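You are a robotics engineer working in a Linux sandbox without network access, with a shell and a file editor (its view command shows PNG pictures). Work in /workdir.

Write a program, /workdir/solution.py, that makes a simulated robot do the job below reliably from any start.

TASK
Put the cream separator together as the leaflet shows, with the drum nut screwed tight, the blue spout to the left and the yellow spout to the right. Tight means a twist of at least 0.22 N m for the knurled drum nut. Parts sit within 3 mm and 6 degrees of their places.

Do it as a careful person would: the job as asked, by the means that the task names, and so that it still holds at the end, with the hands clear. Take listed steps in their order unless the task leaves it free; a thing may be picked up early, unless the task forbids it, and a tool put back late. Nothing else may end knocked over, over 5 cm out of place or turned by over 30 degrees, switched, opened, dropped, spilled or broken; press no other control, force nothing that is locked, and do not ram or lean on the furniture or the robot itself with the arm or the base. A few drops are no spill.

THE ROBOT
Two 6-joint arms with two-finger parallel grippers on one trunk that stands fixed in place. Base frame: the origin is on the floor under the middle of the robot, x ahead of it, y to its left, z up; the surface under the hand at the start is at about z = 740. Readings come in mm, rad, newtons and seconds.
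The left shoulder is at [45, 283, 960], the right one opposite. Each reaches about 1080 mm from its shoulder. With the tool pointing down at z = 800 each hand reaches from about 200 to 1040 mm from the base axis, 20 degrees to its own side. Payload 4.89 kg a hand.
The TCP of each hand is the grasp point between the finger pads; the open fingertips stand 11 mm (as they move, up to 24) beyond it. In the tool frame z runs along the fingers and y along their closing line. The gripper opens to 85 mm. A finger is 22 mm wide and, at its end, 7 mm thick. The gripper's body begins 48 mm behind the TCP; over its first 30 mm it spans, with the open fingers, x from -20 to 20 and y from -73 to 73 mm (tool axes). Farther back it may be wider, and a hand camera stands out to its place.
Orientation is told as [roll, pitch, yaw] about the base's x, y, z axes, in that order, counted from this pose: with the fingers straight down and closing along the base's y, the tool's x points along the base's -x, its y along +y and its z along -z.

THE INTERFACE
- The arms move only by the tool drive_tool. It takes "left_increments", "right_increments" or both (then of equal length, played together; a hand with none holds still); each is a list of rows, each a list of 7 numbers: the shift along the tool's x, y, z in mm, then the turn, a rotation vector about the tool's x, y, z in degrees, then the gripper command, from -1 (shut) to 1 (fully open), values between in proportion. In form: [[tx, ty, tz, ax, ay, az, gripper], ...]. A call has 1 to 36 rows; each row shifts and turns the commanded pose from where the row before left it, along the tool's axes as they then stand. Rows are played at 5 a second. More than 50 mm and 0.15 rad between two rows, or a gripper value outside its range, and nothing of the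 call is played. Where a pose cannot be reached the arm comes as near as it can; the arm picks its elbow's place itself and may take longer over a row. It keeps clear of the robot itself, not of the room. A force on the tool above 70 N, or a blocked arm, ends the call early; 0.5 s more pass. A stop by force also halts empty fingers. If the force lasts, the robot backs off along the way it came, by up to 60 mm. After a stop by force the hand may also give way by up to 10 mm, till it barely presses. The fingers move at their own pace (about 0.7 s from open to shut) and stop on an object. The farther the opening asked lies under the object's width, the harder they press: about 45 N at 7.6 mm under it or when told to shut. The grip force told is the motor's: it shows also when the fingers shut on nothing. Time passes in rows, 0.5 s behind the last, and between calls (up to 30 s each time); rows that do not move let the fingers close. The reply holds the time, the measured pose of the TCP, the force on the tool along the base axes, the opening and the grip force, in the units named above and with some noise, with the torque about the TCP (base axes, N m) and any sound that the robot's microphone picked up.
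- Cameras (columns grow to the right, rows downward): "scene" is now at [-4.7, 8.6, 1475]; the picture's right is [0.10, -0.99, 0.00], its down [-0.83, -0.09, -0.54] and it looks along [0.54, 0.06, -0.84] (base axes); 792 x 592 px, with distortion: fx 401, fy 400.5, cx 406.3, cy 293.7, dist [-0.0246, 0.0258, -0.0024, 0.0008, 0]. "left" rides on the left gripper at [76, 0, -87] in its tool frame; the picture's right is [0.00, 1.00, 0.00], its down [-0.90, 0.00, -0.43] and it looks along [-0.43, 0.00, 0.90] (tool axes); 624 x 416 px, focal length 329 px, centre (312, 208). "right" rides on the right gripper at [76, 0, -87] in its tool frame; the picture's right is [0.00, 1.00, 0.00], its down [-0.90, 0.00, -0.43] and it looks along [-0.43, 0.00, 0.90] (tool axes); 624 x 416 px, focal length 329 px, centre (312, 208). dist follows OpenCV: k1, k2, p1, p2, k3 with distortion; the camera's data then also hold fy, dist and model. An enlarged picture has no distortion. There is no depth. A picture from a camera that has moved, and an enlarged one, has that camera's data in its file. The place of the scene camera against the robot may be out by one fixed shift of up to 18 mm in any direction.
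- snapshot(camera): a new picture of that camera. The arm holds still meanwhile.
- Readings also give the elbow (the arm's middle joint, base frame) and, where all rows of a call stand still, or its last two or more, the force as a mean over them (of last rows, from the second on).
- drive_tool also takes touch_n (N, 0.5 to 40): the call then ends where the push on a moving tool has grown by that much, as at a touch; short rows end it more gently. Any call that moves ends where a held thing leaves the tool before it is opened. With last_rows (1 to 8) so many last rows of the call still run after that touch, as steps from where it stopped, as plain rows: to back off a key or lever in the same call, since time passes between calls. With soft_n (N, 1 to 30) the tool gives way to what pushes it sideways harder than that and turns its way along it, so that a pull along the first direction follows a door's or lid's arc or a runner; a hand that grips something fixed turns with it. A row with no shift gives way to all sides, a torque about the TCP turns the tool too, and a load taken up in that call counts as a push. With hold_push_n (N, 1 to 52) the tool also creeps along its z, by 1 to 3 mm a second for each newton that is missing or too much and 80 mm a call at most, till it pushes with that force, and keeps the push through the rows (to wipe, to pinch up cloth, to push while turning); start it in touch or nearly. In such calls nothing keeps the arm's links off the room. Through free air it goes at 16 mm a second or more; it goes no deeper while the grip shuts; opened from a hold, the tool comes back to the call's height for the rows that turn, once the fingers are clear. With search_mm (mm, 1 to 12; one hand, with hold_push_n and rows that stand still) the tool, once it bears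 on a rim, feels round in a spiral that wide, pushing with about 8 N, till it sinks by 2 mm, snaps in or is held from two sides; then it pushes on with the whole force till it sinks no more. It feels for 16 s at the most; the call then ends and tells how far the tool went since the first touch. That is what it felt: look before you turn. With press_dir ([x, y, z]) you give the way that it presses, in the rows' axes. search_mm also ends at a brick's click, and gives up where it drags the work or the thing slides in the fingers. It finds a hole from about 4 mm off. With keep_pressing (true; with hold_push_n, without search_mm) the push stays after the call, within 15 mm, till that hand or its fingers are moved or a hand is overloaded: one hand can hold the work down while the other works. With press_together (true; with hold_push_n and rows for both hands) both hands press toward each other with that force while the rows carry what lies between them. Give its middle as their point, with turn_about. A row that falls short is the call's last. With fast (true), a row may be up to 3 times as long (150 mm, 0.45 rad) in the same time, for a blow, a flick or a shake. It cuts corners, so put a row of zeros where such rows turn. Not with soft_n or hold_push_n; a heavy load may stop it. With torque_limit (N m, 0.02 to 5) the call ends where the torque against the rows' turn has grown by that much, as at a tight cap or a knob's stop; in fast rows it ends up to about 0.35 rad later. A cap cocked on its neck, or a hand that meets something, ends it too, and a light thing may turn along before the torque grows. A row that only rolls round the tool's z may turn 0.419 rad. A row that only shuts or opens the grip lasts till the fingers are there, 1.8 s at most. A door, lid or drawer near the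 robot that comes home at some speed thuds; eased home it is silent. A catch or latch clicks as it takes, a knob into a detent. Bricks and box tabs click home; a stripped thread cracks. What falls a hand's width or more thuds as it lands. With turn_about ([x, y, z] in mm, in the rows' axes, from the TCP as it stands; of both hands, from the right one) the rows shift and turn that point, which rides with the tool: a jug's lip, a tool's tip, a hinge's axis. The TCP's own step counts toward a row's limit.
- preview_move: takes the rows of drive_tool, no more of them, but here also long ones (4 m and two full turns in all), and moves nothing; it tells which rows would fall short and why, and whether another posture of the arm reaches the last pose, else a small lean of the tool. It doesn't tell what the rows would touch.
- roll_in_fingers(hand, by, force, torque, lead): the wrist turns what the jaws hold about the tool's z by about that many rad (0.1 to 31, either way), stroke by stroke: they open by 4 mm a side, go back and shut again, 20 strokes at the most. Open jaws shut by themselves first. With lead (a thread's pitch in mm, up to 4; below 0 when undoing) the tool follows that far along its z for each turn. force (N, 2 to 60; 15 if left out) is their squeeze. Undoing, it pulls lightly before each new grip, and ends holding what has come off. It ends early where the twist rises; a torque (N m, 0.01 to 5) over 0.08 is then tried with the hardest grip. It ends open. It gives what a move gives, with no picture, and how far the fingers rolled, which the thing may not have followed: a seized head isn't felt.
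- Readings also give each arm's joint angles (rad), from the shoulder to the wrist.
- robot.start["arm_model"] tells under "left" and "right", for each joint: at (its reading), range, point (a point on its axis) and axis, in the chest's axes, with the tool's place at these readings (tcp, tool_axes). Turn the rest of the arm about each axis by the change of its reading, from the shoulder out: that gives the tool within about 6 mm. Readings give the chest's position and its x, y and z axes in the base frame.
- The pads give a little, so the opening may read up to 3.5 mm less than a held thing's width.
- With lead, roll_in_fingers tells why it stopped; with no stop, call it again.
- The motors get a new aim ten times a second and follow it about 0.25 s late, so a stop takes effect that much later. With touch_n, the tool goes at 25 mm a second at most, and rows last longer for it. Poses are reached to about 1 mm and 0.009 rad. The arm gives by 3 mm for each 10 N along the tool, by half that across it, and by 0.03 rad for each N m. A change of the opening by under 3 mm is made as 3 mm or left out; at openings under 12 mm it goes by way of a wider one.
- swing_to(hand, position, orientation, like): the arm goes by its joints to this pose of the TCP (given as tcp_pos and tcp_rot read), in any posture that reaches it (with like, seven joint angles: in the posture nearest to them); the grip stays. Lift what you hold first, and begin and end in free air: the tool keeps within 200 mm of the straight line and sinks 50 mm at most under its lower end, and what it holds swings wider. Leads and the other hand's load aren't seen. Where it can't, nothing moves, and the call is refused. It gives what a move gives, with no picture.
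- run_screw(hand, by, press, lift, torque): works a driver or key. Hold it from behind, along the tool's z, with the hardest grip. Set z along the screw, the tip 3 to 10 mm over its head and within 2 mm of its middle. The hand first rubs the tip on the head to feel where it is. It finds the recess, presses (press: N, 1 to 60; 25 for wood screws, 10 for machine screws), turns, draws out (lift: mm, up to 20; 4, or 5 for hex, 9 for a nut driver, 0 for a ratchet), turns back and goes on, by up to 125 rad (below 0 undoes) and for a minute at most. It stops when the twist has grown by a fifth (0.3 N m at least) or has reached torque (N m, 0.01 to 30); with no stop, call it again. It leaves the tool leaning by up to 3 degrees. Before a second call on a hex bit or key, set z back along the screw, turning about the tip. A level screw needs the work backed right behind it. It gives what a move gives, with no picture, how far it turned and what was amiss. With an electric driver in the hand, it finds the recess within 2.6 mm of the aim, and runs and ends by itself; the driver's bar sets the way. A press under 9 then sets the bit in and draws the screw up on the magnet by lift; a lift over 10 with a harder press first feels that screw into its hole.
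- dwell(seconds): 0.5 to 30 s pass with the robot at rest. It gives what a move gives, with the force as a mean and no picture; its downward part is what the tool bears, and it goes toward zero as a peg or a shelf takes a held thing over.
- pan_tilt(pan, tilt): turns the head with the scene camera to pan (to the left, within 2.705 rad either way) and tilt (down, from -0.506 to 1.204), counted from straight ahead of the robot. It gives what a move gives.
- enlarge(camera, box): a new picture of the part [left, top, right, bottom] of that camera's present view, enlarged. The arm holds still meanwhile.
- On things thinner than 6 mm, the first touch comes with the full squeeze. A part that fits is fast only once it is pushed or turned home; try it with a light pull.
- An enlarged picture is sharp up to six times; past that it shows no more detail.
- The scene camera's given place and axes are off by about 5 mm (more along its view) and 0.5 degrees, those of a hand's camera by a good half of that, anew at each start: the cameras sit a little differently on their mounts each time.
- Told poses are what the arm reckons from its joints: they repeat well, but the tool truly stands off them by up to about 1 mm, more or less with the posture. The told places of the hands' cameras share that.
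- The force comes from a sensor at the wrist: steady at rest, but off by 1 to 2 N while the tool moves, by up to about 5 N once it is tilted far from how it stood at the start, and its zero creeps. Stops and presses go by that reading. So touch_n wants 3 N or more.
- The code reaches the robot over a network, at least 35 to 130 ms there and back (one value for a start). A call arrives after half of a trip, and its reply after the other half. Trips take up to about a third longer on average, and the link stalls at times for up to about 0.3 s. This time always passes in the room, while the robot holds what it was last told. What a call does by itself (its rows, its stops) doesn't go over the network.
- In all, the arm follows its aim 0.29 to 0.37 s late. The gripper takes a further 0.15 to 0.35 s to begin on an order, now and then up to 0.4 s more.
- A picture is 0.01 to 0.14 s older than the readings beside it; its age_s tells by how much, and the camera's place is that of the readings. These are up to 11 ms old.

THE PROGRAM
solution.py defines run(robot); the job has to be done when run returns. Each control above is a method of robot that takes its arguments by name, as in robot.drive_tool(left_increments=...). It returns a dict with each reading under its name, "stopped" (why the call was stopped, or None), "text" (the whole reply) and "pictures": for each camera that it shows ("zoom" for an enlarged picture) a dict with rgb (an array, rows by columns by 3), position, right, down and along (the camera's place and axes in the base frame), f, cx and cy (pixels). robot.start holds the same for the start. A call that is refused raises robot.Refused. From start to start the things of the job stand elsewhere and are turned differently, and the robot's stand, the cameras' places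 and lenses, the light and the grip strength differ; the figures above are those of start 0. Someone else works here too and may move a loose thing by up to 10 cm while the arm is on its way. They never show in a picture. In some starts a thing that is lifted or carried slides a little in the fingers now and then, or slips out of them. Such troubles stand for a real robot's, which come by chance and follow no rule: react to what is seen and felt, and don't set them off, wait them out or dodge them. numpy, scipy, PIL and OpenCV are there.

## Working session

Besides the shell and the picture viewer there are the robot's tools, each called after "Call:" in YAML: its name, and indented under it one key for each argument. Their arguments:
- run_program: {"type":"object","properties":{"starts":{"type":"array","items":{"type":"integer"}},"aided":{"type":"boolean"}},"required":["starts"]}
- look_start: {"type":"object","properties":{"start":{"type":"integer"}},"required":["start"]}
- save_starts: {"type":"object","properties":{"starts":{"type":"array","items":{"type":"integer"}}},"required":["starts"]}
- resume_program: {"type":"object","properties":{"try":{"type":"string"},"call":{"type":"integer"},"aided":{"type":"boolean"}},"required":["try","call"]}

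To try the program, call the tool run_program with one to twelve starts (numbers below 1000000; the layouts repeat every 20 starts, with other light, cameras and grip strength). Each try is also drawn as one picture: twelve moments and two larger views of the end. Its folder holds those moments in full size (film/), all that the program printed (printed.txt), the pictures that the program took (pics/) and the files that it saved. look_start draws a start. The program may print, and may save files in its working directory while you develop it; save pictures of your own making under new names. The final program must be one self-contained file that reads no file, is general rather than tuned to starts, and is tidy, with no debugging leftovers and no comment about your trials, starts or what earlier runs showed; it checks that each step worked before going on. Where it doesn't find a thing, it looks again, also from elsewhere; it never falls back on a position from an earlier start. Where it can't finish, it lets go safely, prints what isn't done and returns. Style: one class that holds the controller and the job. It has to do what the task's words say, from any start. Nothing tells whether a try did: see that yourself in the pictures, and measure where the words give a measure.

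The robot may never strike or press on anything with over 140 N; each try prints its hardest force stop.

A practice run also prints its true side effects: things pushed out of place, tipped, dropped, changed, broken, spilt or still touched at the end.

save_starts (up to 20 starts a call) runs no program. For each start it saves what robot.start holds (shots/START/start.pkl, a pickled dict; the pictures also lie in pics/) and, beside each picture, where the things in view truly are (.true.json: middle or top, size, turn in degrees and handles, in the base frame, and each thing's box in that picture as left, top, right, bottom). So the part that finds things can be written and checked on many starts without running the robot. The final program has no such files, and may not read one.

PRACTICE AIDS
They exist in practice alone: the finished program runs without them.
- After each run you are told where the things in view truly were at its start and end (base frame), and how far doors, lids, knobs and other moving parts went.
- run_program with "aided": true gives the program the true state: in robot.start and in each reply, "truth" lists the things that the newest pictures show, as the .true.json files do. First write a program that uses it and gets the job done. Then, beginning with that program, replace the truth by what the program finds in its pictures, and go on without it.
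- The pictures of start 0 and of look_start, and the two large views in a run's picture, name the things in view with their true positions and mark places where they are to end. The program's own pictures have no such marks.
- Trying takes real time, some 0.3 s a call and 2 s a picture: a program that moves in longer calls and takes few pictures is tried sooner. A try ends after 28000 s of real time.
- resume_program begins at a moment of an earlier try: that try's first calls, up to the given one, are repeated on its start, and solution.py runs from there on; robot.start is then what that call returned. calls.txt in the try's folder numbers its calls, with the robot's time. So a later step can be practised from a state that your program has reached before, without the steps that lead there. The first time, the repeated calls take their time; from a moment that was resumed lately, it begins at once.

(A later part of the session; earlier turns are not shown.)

```bash
cd /workdir; wc -l src/*; cat dev/build.sh; ls runs | tail -30
```

```text
  176 src/a_head.py
  261 src/b_motion.py
  243 src/c_vision.py
  268 src/d_scene.py
  207 src/e_look.py
  195 src/f_plan.py
  315 src/g_job.py
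 1665 total
#!/bin/bash
# build.sh final | dev [state.pkl [recover]]   (EXTRA=file appends an experiment)
cd /workdir
cat src/a_head.py src/b_motion.py <(echo) src/c_vision.py <(echo) src/d_scene.py <(echo) src/e_look.py src/f_plan.py src/g_job.py | awk 'NF==0{b++;next}{n=(b>0)?((($0~/^(class|def) /))?2:1):0; for(i=0;i<n;i++)print ""; b=0; print}' > solution.py
if [ "$1" = dev ]; then
  cat dev/trace.py $EXTRA >> solution.py
  if [ -n "$2" ]; then echo "RESUME='$(base64 -w0 $2)'" >> solution.py; else echo "RESUME=None" >> solution.py; fi
  echo "RECOVER='$3'" >> solution.py
fi
python3 -m py_compile solution.py && wc -l solution.py
019_start3
019_start4
019_start5
019_start6
019_start8
020_start1
021_start0
021_start5
022_start0
022_start5
023_start0
024_start1
024_start3
025_start0
026_start0
027_start10
027_start3
027_start4
027_start6
027_start8
027_start9
028_start11
028_start12
028_start13
028_start14
028_start15
028_start16
028_start17
028_start18
028_start19
```

```bash
cd /workdir; cat src/a_head.py src/b_motion.py
```

```text
"""Assembles a cream separator with two arms, guided by the hand cameras and by touch.

Every part is a body of revolution. Its pose is the middle of its foot (pos) and a rotation (rot)
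whose z is the part's axis and whose x points along its tube, notches or lugs. Lengths are in mm,
angles in degrees.
"""
from collections import Counter
from functools import cache
from itertools import product
from types import SimpleNamespace as Record

import cv2
import numpy as np
from scipy.ndimage import (distance_transform_edt, gaussian_filter, gaussian_filter1d, label,
                           maximum_filter)
from scipy.optimize import least_squares
from scipy.spatial.transform import Rotation

TABLE = 740.0
UP = np.array([0.0, 0.0, 1.0])
LEVEL = np.eye(3)
TOOL_DOWN = np.diag([-1.0, 1.0, -1.0])
CAMERA_PLACE = np.array([76.0, 0.0, -86.5])
CAMERA_AXES = np.array([[0, 1, 0], [-0.9026, 0, -0.4305], [-0.4305, 0, 0.9026]]).T
PICTURE = np.array([624, 416])
SHOULDER = np.array([60.0, 420.0, 960.0])
UPPER_ARM = 425
FOREARM = 392
WALL_GAP = 95
SIDE = {'left': 1, 'right': -1}
NEAR = (2, 2, 1, 0, 0, 0)
SURVEY_SHIFTS = (0, 60, -50)
# Where a hand's camera looks at the motor from: distance, yaw, tilt and offset to the side.
STANDS = [(200, -80, 5, 0), (260, 0, -25, -60), (200, 80, 5, 0), (200, 0, 15, 45),
          (200, -45, -10, 0), (200, 45, -10, 0), (300, 0, 0, 60)]

# Colours against the table's, as logarithms (brightness, red over green, blue over green),
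# and how far each may stray.
COLOURS = {
    'cloth': ((0.0, 0.0, 0.0), (0.4, 0.07, 0.09)),
    'white': ((0.6, 0.07, 0.12), (0.22, 0.12, 0.15)),
    'dark': ((-0.8, 0.05, 0.12), (0.35, 0.15, 0.2)),
    'steel': ((0.1, 0.08, 0.05), (0.6, 0.16, 0.25)),
    'blue': ((-0.55, -0.45, 0.55), (0.4, 0.2, 0.2)),
    'yellow': ((-0.2, 0.3, -1.1), (0.45, 0.15, 0.4)),
    'brass': ((0.2, 0.25, -0.6), (0.5, 0.2, 0.5)),
    'orange': ((0.1, 0.65, -0.5), (0.4, 0.2, 0.3)),
    'red': ((0.0, 0.8, -0.05), (0.4, 0.2, 0.2)),
    'green': ((-0.6, -0.6, -0.2), (0.4, 0.17, 0.17)),
}

# body: the outline of the half section as (radius, height). rings: its edges that a picture shows.
# tints: rings of known colour. bar: (radius, height, half width) along the tube, lugs or notches.
# rests: the heights over the table at which it may lie. plain: how well its rings match in a good
# picture. The most distinct parts come first.
PARTS = {
    'motor': Record(
        body=[(0, 0), (77, 0), (77, 22), (63.7, 72), (63.7, 104), (61.3, 104), (61.3, 66),
              (48.7, 66), (48.7, 74), (0, 74)],
        rings=[(63.5, 104), (61.3, 104), (48.5, 74)], tints=[(30, 74, 'dark')],
        bar=[(43, 80, 3.3), (44.5, 80, 3.3), (46, 80, 3.3)], rests=[0], plain=0.85),
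    'bowl': Record(
        body=[(0, 0), (25, 0), (25, 7), (65, 22), (85, 50), (91, 82), (87.5, 82), (82, 50),
              (63, 25), (25, 10), (10.7, 10), (10.7, 26.5), (8.6, 26.5), (8.6, 3), (0, 3)],
        rings=[(91.1, 82), (87.6, 82), (10.8, 26.5), (8.5, 26.5)], tints=[(63, 25, 'steel')],
        bar=[], rests=[0], plain=0.85),
    'blue spout': Record(
        body=[(0, 0), (61, 0), (63.7, 6), (63.7, 52), (61.4, 52), (61.4, 30), (45, 35),
              (26.7, 74), (24.1, 74), (24.1, 5), (0, 5)],
        rings=[(63.5, 52), (61.4, 52), (26.8, 74), (24.2, 74)], tints=[(36, 54, 'blue')],
        bar=[(85, 35.5, 8.6), (100, 33, 7.9), (113, 31, 7.3)], rests=[0], plain=0.85),
    'yellow spout': Record(
        body=[(0, 0), (61, 0), (63.7, 6), (63.7, 32), (61.4, 32), (61.4, 10), (45, 15),
              (26.7, 46), (24.1, 46), (24.1, 5), (0, 5)],
        rings=[(63.5, 32), (61.4, 32), (26.8, 46), (24.2, 46)], tints=[(36, 31, 'yellow')],
        bar=[(85, 16.5, 8.6), (100, 14, 7.9), (113, 12, 7.3)], rests=[0], plain=0.85),
    'chamber': Record(
        body=[(58.5, 0), (60.5, 0), (60.5, 6), (64, 6), (64, 8.5), (28.7, 30.7), (28.7, 62),
              (26.7, 62), (26.7, 33), (0, 33), (0, 28), (27, 28), (58.5, 8)],
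        rings=[(63.9, 7.5), (28.7, 62), (26.6, 62)], tints=[(46, 19.5, 'white')],
        bar=[], rests=[0], plain=0.85),
    'base': Record(
        body=[(0, 0), (46.8, 0), (46.8, 8), (32, 8), (32, 11), (15, 11), (15, 29.5), (11.8, 29.5),
              (11.8, 105), (10.3, 105.5), (10.3, 117.5), (9.2, 119), (0, 119)],
        rings=[(46.8, 8), (31.9, 11), (9.3, 119), (6.9, 119)], tints=[(40, 8, 'steel')],
        bar=[(43, 8, 4.2), (44.3, 8, 4.2), (45.6, 8, 4.2)], rests=[0], plain=0.75),
    'hood': Record(
        body=[(37, 0), (38.7, 0), (38.7, 51), (17, 80), (17, 91), (15.8, 92), (12.3, 92),
              (12.3, 80), (37, 50)],
        rings=[(15.9, 92), (12.3, 92), (38.6, 51), (38.7, 0.5)], tints=[(28, 66, 'steel')],
        bar=[], rests=[0], plain=0.65),
    'seal': Record(
        body=[(33.7, 0), (37.7, 0), (38.5, 1), (38.5, 5), (37.7, 6), (33.7, 6), (32.8, 5),
              (32.8, 1)],
        rings=[(38.5, 5), (32.8, 5), (38.5, 1), (32.8, 1), (37.7, 6), (33.7, 6)],
        tints=[(35.7, 6, 'red')], bar=[], rests=[16, 0], plain=0.75),
    'float': Record(
        body=[(0, 0), (20, 0), (22, 2), (22, 12.4), (19.8, 14), (6.5, 14), (6.5, 23), (5.6, 24),
              (0, 24)],
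        rings=[(21.8, 12), (21.8, 2), (19.8, 14), (5.5, 24)], tints=[(15, 14, 'orange')],
        bar=[], rests=[0], plain=0.85),
    'parting disc': Record(
        body=[(30, 0), (31, 0), (15.4, 21), (15.4, 30), (12.3, 30), (12.3, 21)],
        rings=[(15.4, 30), (12.3, 30), (30.8, 0.3)], tints=[(23, 11, 'green')],
        bar=[], rests=[0], plain=0.85),
    'disc': Record(
        body=[(28, 0), (29.3, 0), (15.4, 19), (15.4, 27), (12.3, 27), (12.3, 19)],
        rings=[(15.4, 27), (12.3, 27), (28.9, 0.3)], tints=[(22, 10.5, 'steel')],
        bar=[], rests=[0], plain=0.85),
    'nut': Record(
        body=[(11.4, 0), (18.5, 0), (18.5, 13), (17.9, 14), (11.4, 14)],
        rings=[(17.9, 14), (11.4, 14), (18.5, 0.7), (11.4, 0)], tints=[(15, 14, 'brass')],
        bar=[], rests=[0], plain=0.85),
    'stopper': Record(
        body=[(0, 1), (5.5, 1), (7, 3), (7, 17), (10, 17), (10, 19.5), (4.9, 23.5), (4.9, 80),
              (9, 80), (10.8, 82), (10.8, 97.5), (9, 99.5), (0, 99.5)],
        rings=[(10.9, 97.5), (10.9, 82.5), (10.8, 19.5), (7.6, 3)],
        tints=[(6, 100, 'dark'), (8, 22.5, 'dark')], bar=[], rests=[6, 0], plain=0.45),
}

# The usual grip. height: of the fingertips over the part's foot. wall: the radius of the wall that
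# is pinched, or 0 for a grip across the axis. tilts: of the tool. width, opening, release: the
# fingers' gap on the part, before and after.
# For a part that is hemmed in or has fallen over: other grips as (wall, height, width), and leans
# at which it may be left on the table: first those from which it rights itself, then its side.
GRIPS = {
    'base': Record(height=84, wall=0, tilts=[0], width=24, opening=46, release=42,
                   others=[(0, 45, 24), (0, 70, 24)], leans=[0, 15, 30]),
    'seal': Record(height=0.6, wall=35.6, tilts=[-45], width=5.5, opening=17, release=13,
                   others=[(35.6, 4, 5.5)], leans=[0, 15, 30, 45]),
    'disc': Record(height=20.5, wall=0, tilts=[0], width=30.5, opening=48, release=42,
                   others=[(0, 23.5, 30.5), (0, 0.5, 58)], leans=[0, 15, 30, 45, 117]),
    'parting disc': Record(height=22.5, wall=0, tilts=[0], width=30.5, opening=48, release=42,
                           others=[(0, 26, 30.5), (0, 0.5, 61.5)], leans=[0, 15, 30, 45, 117]),
    'hood': Record(height=82.5, wall=0, tilts=[0], width=34, opening=52, release=46,
                   others=[(0, 87, 34), (0, 40, 77)], leans=[0, 15, 25, 90]),
    'nut': Record(height=2, wall=0, tilts=[0], width=37.4, opening=54, release=54,
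                  others=[(0, 7, 37.4)], leans=[0, 15, 30, 45]),
    'blue spout': Record(height=39, wall=62.5, tilts=[0], width=4, opening=17, release=14,
                         others=[(62.5, 46, 4), (62.5, 10, 4)], leans=[0, 15, 30, 45]),
    'yellow spout': Record(height=19, wall=62.5, tilts=[0], width=4, opening=17, release=14,
                           others=[(62.5, 26, 4), (60, 2, 4)], leans=[0, 15, 30, 45, 60]),
    'chamber': Record(height=42, wall=0, tilts=[0, -15, 15], width=57.5, opening=74, release=70,
                      others=[(0, 50, 57.5)], leans=[0, 15, 30, 45, 123]),
    'float': Record(height=16, wall=0, tilts=[0, -12, 12], width=12.8, opening=28, release=17,
                    others=[(0, 20, 12.8), (0, 7, 44)], leans=[0, 15, 30, 45]),
    'bowl': Record(height=14, wall=0, tilts=[0], width=21, opening=38, release=34,
                   others=[(0, 21, 21), (88.5, 74, 4)], leans=[0, 15]),
    'stopper': Record(height=80, wall=0, tilts=[0], width=22, opening=42, release=38,
                      others=[(0, 90, 22), (0, 62, 9.8)], leans=[0]),
}

# In the finished separator. height: of the part's foot over the table. on: the part that centres
# it. shows: the least evidence in a picture that it is there.
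SEATS = {
    'base': Record(height=74, on='motor', shows=0.6),
    'seal': Record(height=82, on='base', shows=0.28),
    'disc': Record(height=86.5, on='base', shows=0.5),
    'parting disc': Record(height=135, on='base', shows=0.14),
    'hood': Record(height=88, on='base', shows=0.75),
    'nut': Record(height=180, on='base', shows=0.5),
    'blue spout': Record(height=98, on='motor', shows=0.35),
    'yellow spout': Record(height=144, on='motor', shows=0.4),
    'chamber': Record(height=170, on='motor', shows=0.35),
    'float': Record(height=201, on='chamber', shows=0.24),
    'bowl': Record(height=224, on='motor', shows=0.6),
    'stopper': Record(height=233, on='bowl', shows=0.8),
}
DISC_PITCH = 8.0
NUT_TRAVEL = 6.0
NUT_TORQUE = 0.35
ORDER = ['base', 'seal'] + ['disc'] * 6 + ['parting disc', 'hood', 'nut', 'blue spout',
                                           'yellow spout', 'chamber', 'float', 'bowl', 'stopper']


class SeparatorJob:
    def __init__(self, robot):
        self.robot = robot
        self.state = robot.start
        self.aim = {hand: self.pose(hand) for hand in SIDE}
        self.opening = {hand: 85.0 for hand in SIDE}
        self.offsets = {hand: np.zeros(6) for hand in SIDE}
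        self.axis = {hand: np.zeros(2) for hand in SIDE}
        self.cloth = {}
        self.edges_of_table = 240, 940, -490, 790
        self.leaflet = None
        self.board = []
        self.loose = []
        self.stack = []
        self.mistaken = []
        self.hand = None
        self.hold = None
        self.load = None
        self.tight = False

    # ------------------------------------------------------------------ moving

    def call(self, control, **arguments):
        reply = getattr(self.robot, control)(**arguments)
        if 'left_tcp_pos' in reply:
            self.state = reply
        return reply

    def pose(self, hand):
        rot = Rotation.from_euler('xyz', self.state[hand + '_tcp_rot']).as_matrix() @ TOOL_DOWN
        return np.array(self.state[hand + '_tcp_pos'], float), rot

    @staticmethod
    def yaw(rot):
        return np.degrees(np.arctan2(-rot[0, 1], rot[1, 1]))

    def path(self, start, goals, pace):
        """Poses at most a row apart through the goals; the wrist never turns through the back."""
        poses = []
        for goal in goals:
            yaws = self.yaw(start[1]), self.yaw(goal[1])
            first, last = self.turn('z', -yaws[0]) @ start[1], self.turn('z', -yaws[1]) @ goal[1]
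            swing = Rotation.from_matrix(first.T @ last).as_rotvec()
            angle = np.radians(abs(yaws[1] - yaws[0])) + np.linalg.norm(swing)
            count = int(np.ceil(max(np.linalg.norm(goal[0] - start[0]) / pace, angle / 0.145, 0.5)))
            for share in np.arange(1, count + 1) / count:
                rot = self.turn('z', np.interp(share, (0, 1), yaws)) @ first
                poses.append((start[0] + share * (goal[0] - start[0]),
                              rot @ Rotation.from_rotvec(share * swing).as_matrix()))
            start = goal
        return poses

    def rows(self, hand, start, poses):
        rows = []
        for pos, rot in poses:
            spin = np.degrees(Rotation.from_matrix(start[1].T @ rot).as_rotvec())
            row = np.r_[(pos - start[0]) @ start[1], spin, self.opening[hand] / 42.5 - 1]
            rows.append(row.tolist())
            start = pos, rot
        return rows

    def drive(self, paths, **options):
        """Plays poses for one or both hands. Tells why it stopped early, or None."""
        length = max(map(len, paths.values()))
        paths = {hand: poses + poses[-1:] * (length - len(poses)) for hand, poses in paths.items()}
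        for first in range(0, length, 36):
            pieces = {hand: poses[first:first + 36] for hand, poses in paths.items()}
            rows = {hand + '_increments': self.rows(hand, self.aim[hand], poses)
                    for hand, poses in pieces.items()}
            stopped = self.call('drive_tool', **rows, **options)['stopped']
            for hand, poses in pieces.items():
                self.aim[hand] = self.pose(hand) if stopped or 'soft_n' in options else poses[-1]
            if stopped:
                return stopped
        return None

    def move(self, goals, pace=45):
        """Moves hands through free air: goals holds a list of poses for each."""
        paths = {hand: self.path(self.aim[hand], poses, pace) + poses[-1:]
                 for hand, poses in goals.items()}
        stopped = self.drive(paths)
        if stopped:
            raise RuntimeError(stopped)
        for hand in goals:
            # The aim is known only by reckoning, so it is drawn toward the readings.
            (aim, aim_rot), (pos, rot) = self.aim[hand], self.pose(hand)
            if np.linalg.norm(pos - aim) > 8:
                self.aim[hand] = pos, rot
                raise RuntimeError(f'the {hand} arm fell short')
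            error = Rotation.from_matrix(rot @ aim_rot.T).as_rotvec()
            self.aim[hand] = (aim + 0.4 * (pos - aim),
                              Rotation.from_rotvec(0.4 * error).as_matrix() @ aim_rot)

    def feel(self, hand, pos, rot, gentle=0.0, **options):
        """Moves until it gets there or touches something; the last stretch (mm) goes gently."""
        way = pos - self.aim[hand][0]
        near = pos - way * min(gentle / max(np.linalg.norm(way), 1e-6), 1), rot
        poses = self.path(self.aim[hand], [near], 5) + self.path(near, [(pos, rot)], 2)
        return self.drive({hand: poses}, touch_n=6, **options)

    def grip(self, hand, opening):
        self.opening[hand] = opening
        self.drive({hand: [self.aim[hand]]})
        return self.state[hand + '_width']

    def reachable(self, hand, goals):
        start, poses = self.aim[hand], []
        for goal in goals:
            leg = self.path(start, [goal], 60)
            poses += leg[::-1][::6][::-1]
            start = goal
        rows = self.rows(hand, self.aim[hand], poses)
        return 'every row is in reach' in self.call('preview_move', **{hand + '_increments': rows})

    # ------------------------------------------------------------------ keeping clear

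    @cache
    def hand_balls(self, opening):
        """The gripper and its camera as balls (x, y, z, radius) in the tool frame."""
        balls = [(0, 0, -88, 40), (0, 0, -150, 44), (0, 0, -242, 60), (60, 0, -105, 15),
                 (85, 0, -97, 20), (-48, 0, -102, 24)]
        for box in self.finger_boxes(opening):
            radius = np.diff(box).min() / 2
            lines = [np.linspace(low + radius, high - radius, round((high - low) / radius / 1.4))
                     for low, high in box]
            finger = [(*p, radius) for p in product(*lines)] + [(*p, 0) for p in product(*box)]
            balls += [(x, side * y, z, r) for x, y, z, r in finger for side in (1, -1)]
        return np.array(balls)

    @cache
    def part_balls(self, name):
        """A part's surface as balls in its own frame."""
        body = np.array(PARTS[name].body)
        outline = np.vstack([np.linspace(a, b, int(np.linalg.norm(b - a) / 15) + 1, endpoint=False)
                             for a, b in zip(body, np.roll(body, -1, 0))])
        points = np.vstack([self.circle(r, z, np.linspace(0, 360, 4 * int(r / 9 + 2) + 1))
                            for r, z in outline])
        tube = [(r, 0, z, half) for r, z, half in PARTS[name].bar if 'spout' in name]
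        return np.vstack([np.c_[points, np.zeros(len(points))], *tube])

    @staticmethod
    def placed(balls, pos, rot):
        return np.c_[pos + balls[:, :3] @ rot.T, balls[:, 3]]

    @staticmethod
    def arm(hand, pos, rot):
        """The wrist and forearm as balls, and how far (mm) the arm is from its limits of reach."""
        side, wrist = SIDE[hand], pos - 242 * rot[:, 2]
        shoulder = SHOULDER * [1, side, 1]
        out = (wrist - shoulder)[:2]
        bearing = np.arctan2(out[1], out[0]) + side * np.arcsin(134 / max(np.hypot(*out), 135))
        across = np.array([-np.sin(bearing), np.cos(bearing), 0])
        inward = np.cross(across, rot[:, 2])
        joint = wrist + 100 * inward / np.linalg.norm(inward)
        heel = joint + 127 * side * across
        span = np.linalg.norm(heel - shoulder)
        bend = np.arccos(np.clip((FOREARM ** 2 + span ** 2 - UPPER_ARM ** 2) / (2 * FOREARM * span),
                                 -1, 1))
        forearm = Rotation.from_rotvec(bend * across).apply((shoulder - heel) / span)
        balls = [(*joint, 60), (*heel, 60), (*heel + 100 * forearm, 45), (*heel + 190 * forearm, 45)]
        return np.array(balls), min(span - 155, UPPER_ARM + FOREARM - span - 5)

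    def sweep(self, hand, poses, opening, held=None):
        """The balls of a hand, its arm and what it holds at each pose."""
        own = self.hand_balls(round(opening))
        if held is not None:
            own = np.vstack([own, self.placed(self.part_balls(held.name), held.pos, held.rot)])
        return np.array([np.vstack([self.placed(own, *pose), self.arm(hand, *pose)[0]])
                         for pose in poses])

    def distance(self, thing, points):
        """How far points are from a part."""
        local = (points - thing.pos) @ thing.rot
        gaps = self.outside(thing.name, local)
        if 'spout' in thing.name:
            radii, heights, _ = np.transpose(PARTS[thing.name].bar)
            along = np.clip(local[..., 0], 60, 115)
            tube = np.stack([along, 0 * along, np.interp(along, radii, heights)], -1)
            gaps = np.minimum(gaps, np.linalg.norm(local - tube, axis=-1) - 9)
        return gaps

    def gaps(self, balls, things, board=True):
        """For each set of balls the least gap to the things, the leaflet and the drying board."""
        points = balls[..., :3]
        x, y, z = np.moveaxis(points - TABLE * UP, -1, 0)
        gaps = [np.full(x.shape, 500.0)] + [self.distance(thing, points) for thing in things]
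        if self.leaflet:
            front, right, left = self.leaflet
            gaps.append(np.max([0.96 * (front - 10 - x) + 0.27 * z, right - y, y - left, z - 270], 0))
        if board:
            gaps += [np.maximum(np.hypot(x - u, y - v) - 52, z - 18) for u, v in self.board]
        return (np.min(gaps, 0) - balls[..., 3]).min(-1)

    @staticmethod
    def over_table(balls):
        return (balls[..., 2] - balls[..., 3]).min(-1) - TABLE

    def clearance(self, hand, poses, opening, things, board=True):
        """The least gap of a hand at these poses to things, walls and the limits of its reach.

        Only the fingers may come close to the table.
        """
        balls = self.sweep(hand, poses, opening)
        if self.over_table(balls).min() < 0.3:
            return -1
        x, y, _, radius = balls.T
        _, back, right, left = self.edges_of_table
        walls = np.min([back + 20 - x, y - right + WALL_GAP, left + WALL_GAP - y], 0) - radius
        return min(self.gaps(balls, things, board).min(), walls.min(),
                   self.over_table(balls[balls[..., 3] > 12]),
                   *(self.arm(hand, *pose)[1] for pose in poses))

    @staticmethod
    def carried(held, pose):
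        """Where a part that is held (its pose in the tool frame) is at a pose of the tool."""
        return Record(name=held.name, pos=pose[0] + pose[1] @ held.pos, rot=pose[1] @ held.rot)

    @staticmethod
    def in_tool(thing, pose):
        pos, rot = pose
        return Record(name=thing.name, pos=(thing.pos - pos) @ rot, rot=rot.T @ thing.rot)

    def route(self, hand, goal):
        """A way over everything to a pose; a part is carried no higher than it has to be."""
        start, held = self.aim[hand], self.load if hand == self.hand else None
        level = (min if held else max)(start[0][2], goal[0][2])
        ends = [(np.r_[pos[:2], level], rot) for pos, rot in (start, goal)]
        poses = ends[:1] + self.path(ends[0], ends[1:], 30)
        opening = self.state[hand + '_width']
        balls = self.sweep(hand, poses, opening if held else max(opening, self.opening[hand]), held)
        rises = np.zeros(len(poses))
        for _ in range(40):
            raised = balls + rises[:, None, None] * [0, 0, 1, 0]
            gaps = np.minimum(self.gaps(raised, self.stack + self.loose), self.over_table(raised))
            if gaps.min() > 14:
                break
            rises = self.hill(np.maximum(rises, maximum_filter((rises + 10) * (gaps <= 14), 3)))
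        rises[[0, -1]] = np.maximum(rises[[0, -1]], [start[0][2] - level, goal[0][2] - level])
        rises = self.hill(rises)
        corners = np.r_[True, np.diff(rises, 2) != 0, True]
        return [(pos + rise * UP, rot) for (pos, rot), rise, corner in zip(poses, rises, corners)
                if corner] + [goal]

    @staticmethod
    def hill(heights):
        """A profile with its dips filled."""
        return np.minimum(np.maximum.accumulate(heights), np.maximum.accumulate(heights[::-1])[::-1])

    def travel(self, hand, pos, rot, opening=None):
        if opening is not None:
            self.opening[hand] = opening
        self.move({hand: self.route(hand, (pos, rot))}, 35 if self.load else 45)

    def park(self, hand):
        pos = np.array([430.0, 370 * SIDE[hand], 1100])
        if np.linalg.norm(self.aim[hand][0] - pos) > 20:
            self.travel(hand, pos, self.tool(), 85)

    def use(self, hand):
        """Takes the other hand out of the way."""
        self.park('right' if hand == 'left' else 'left')
        self.hand = hand
```

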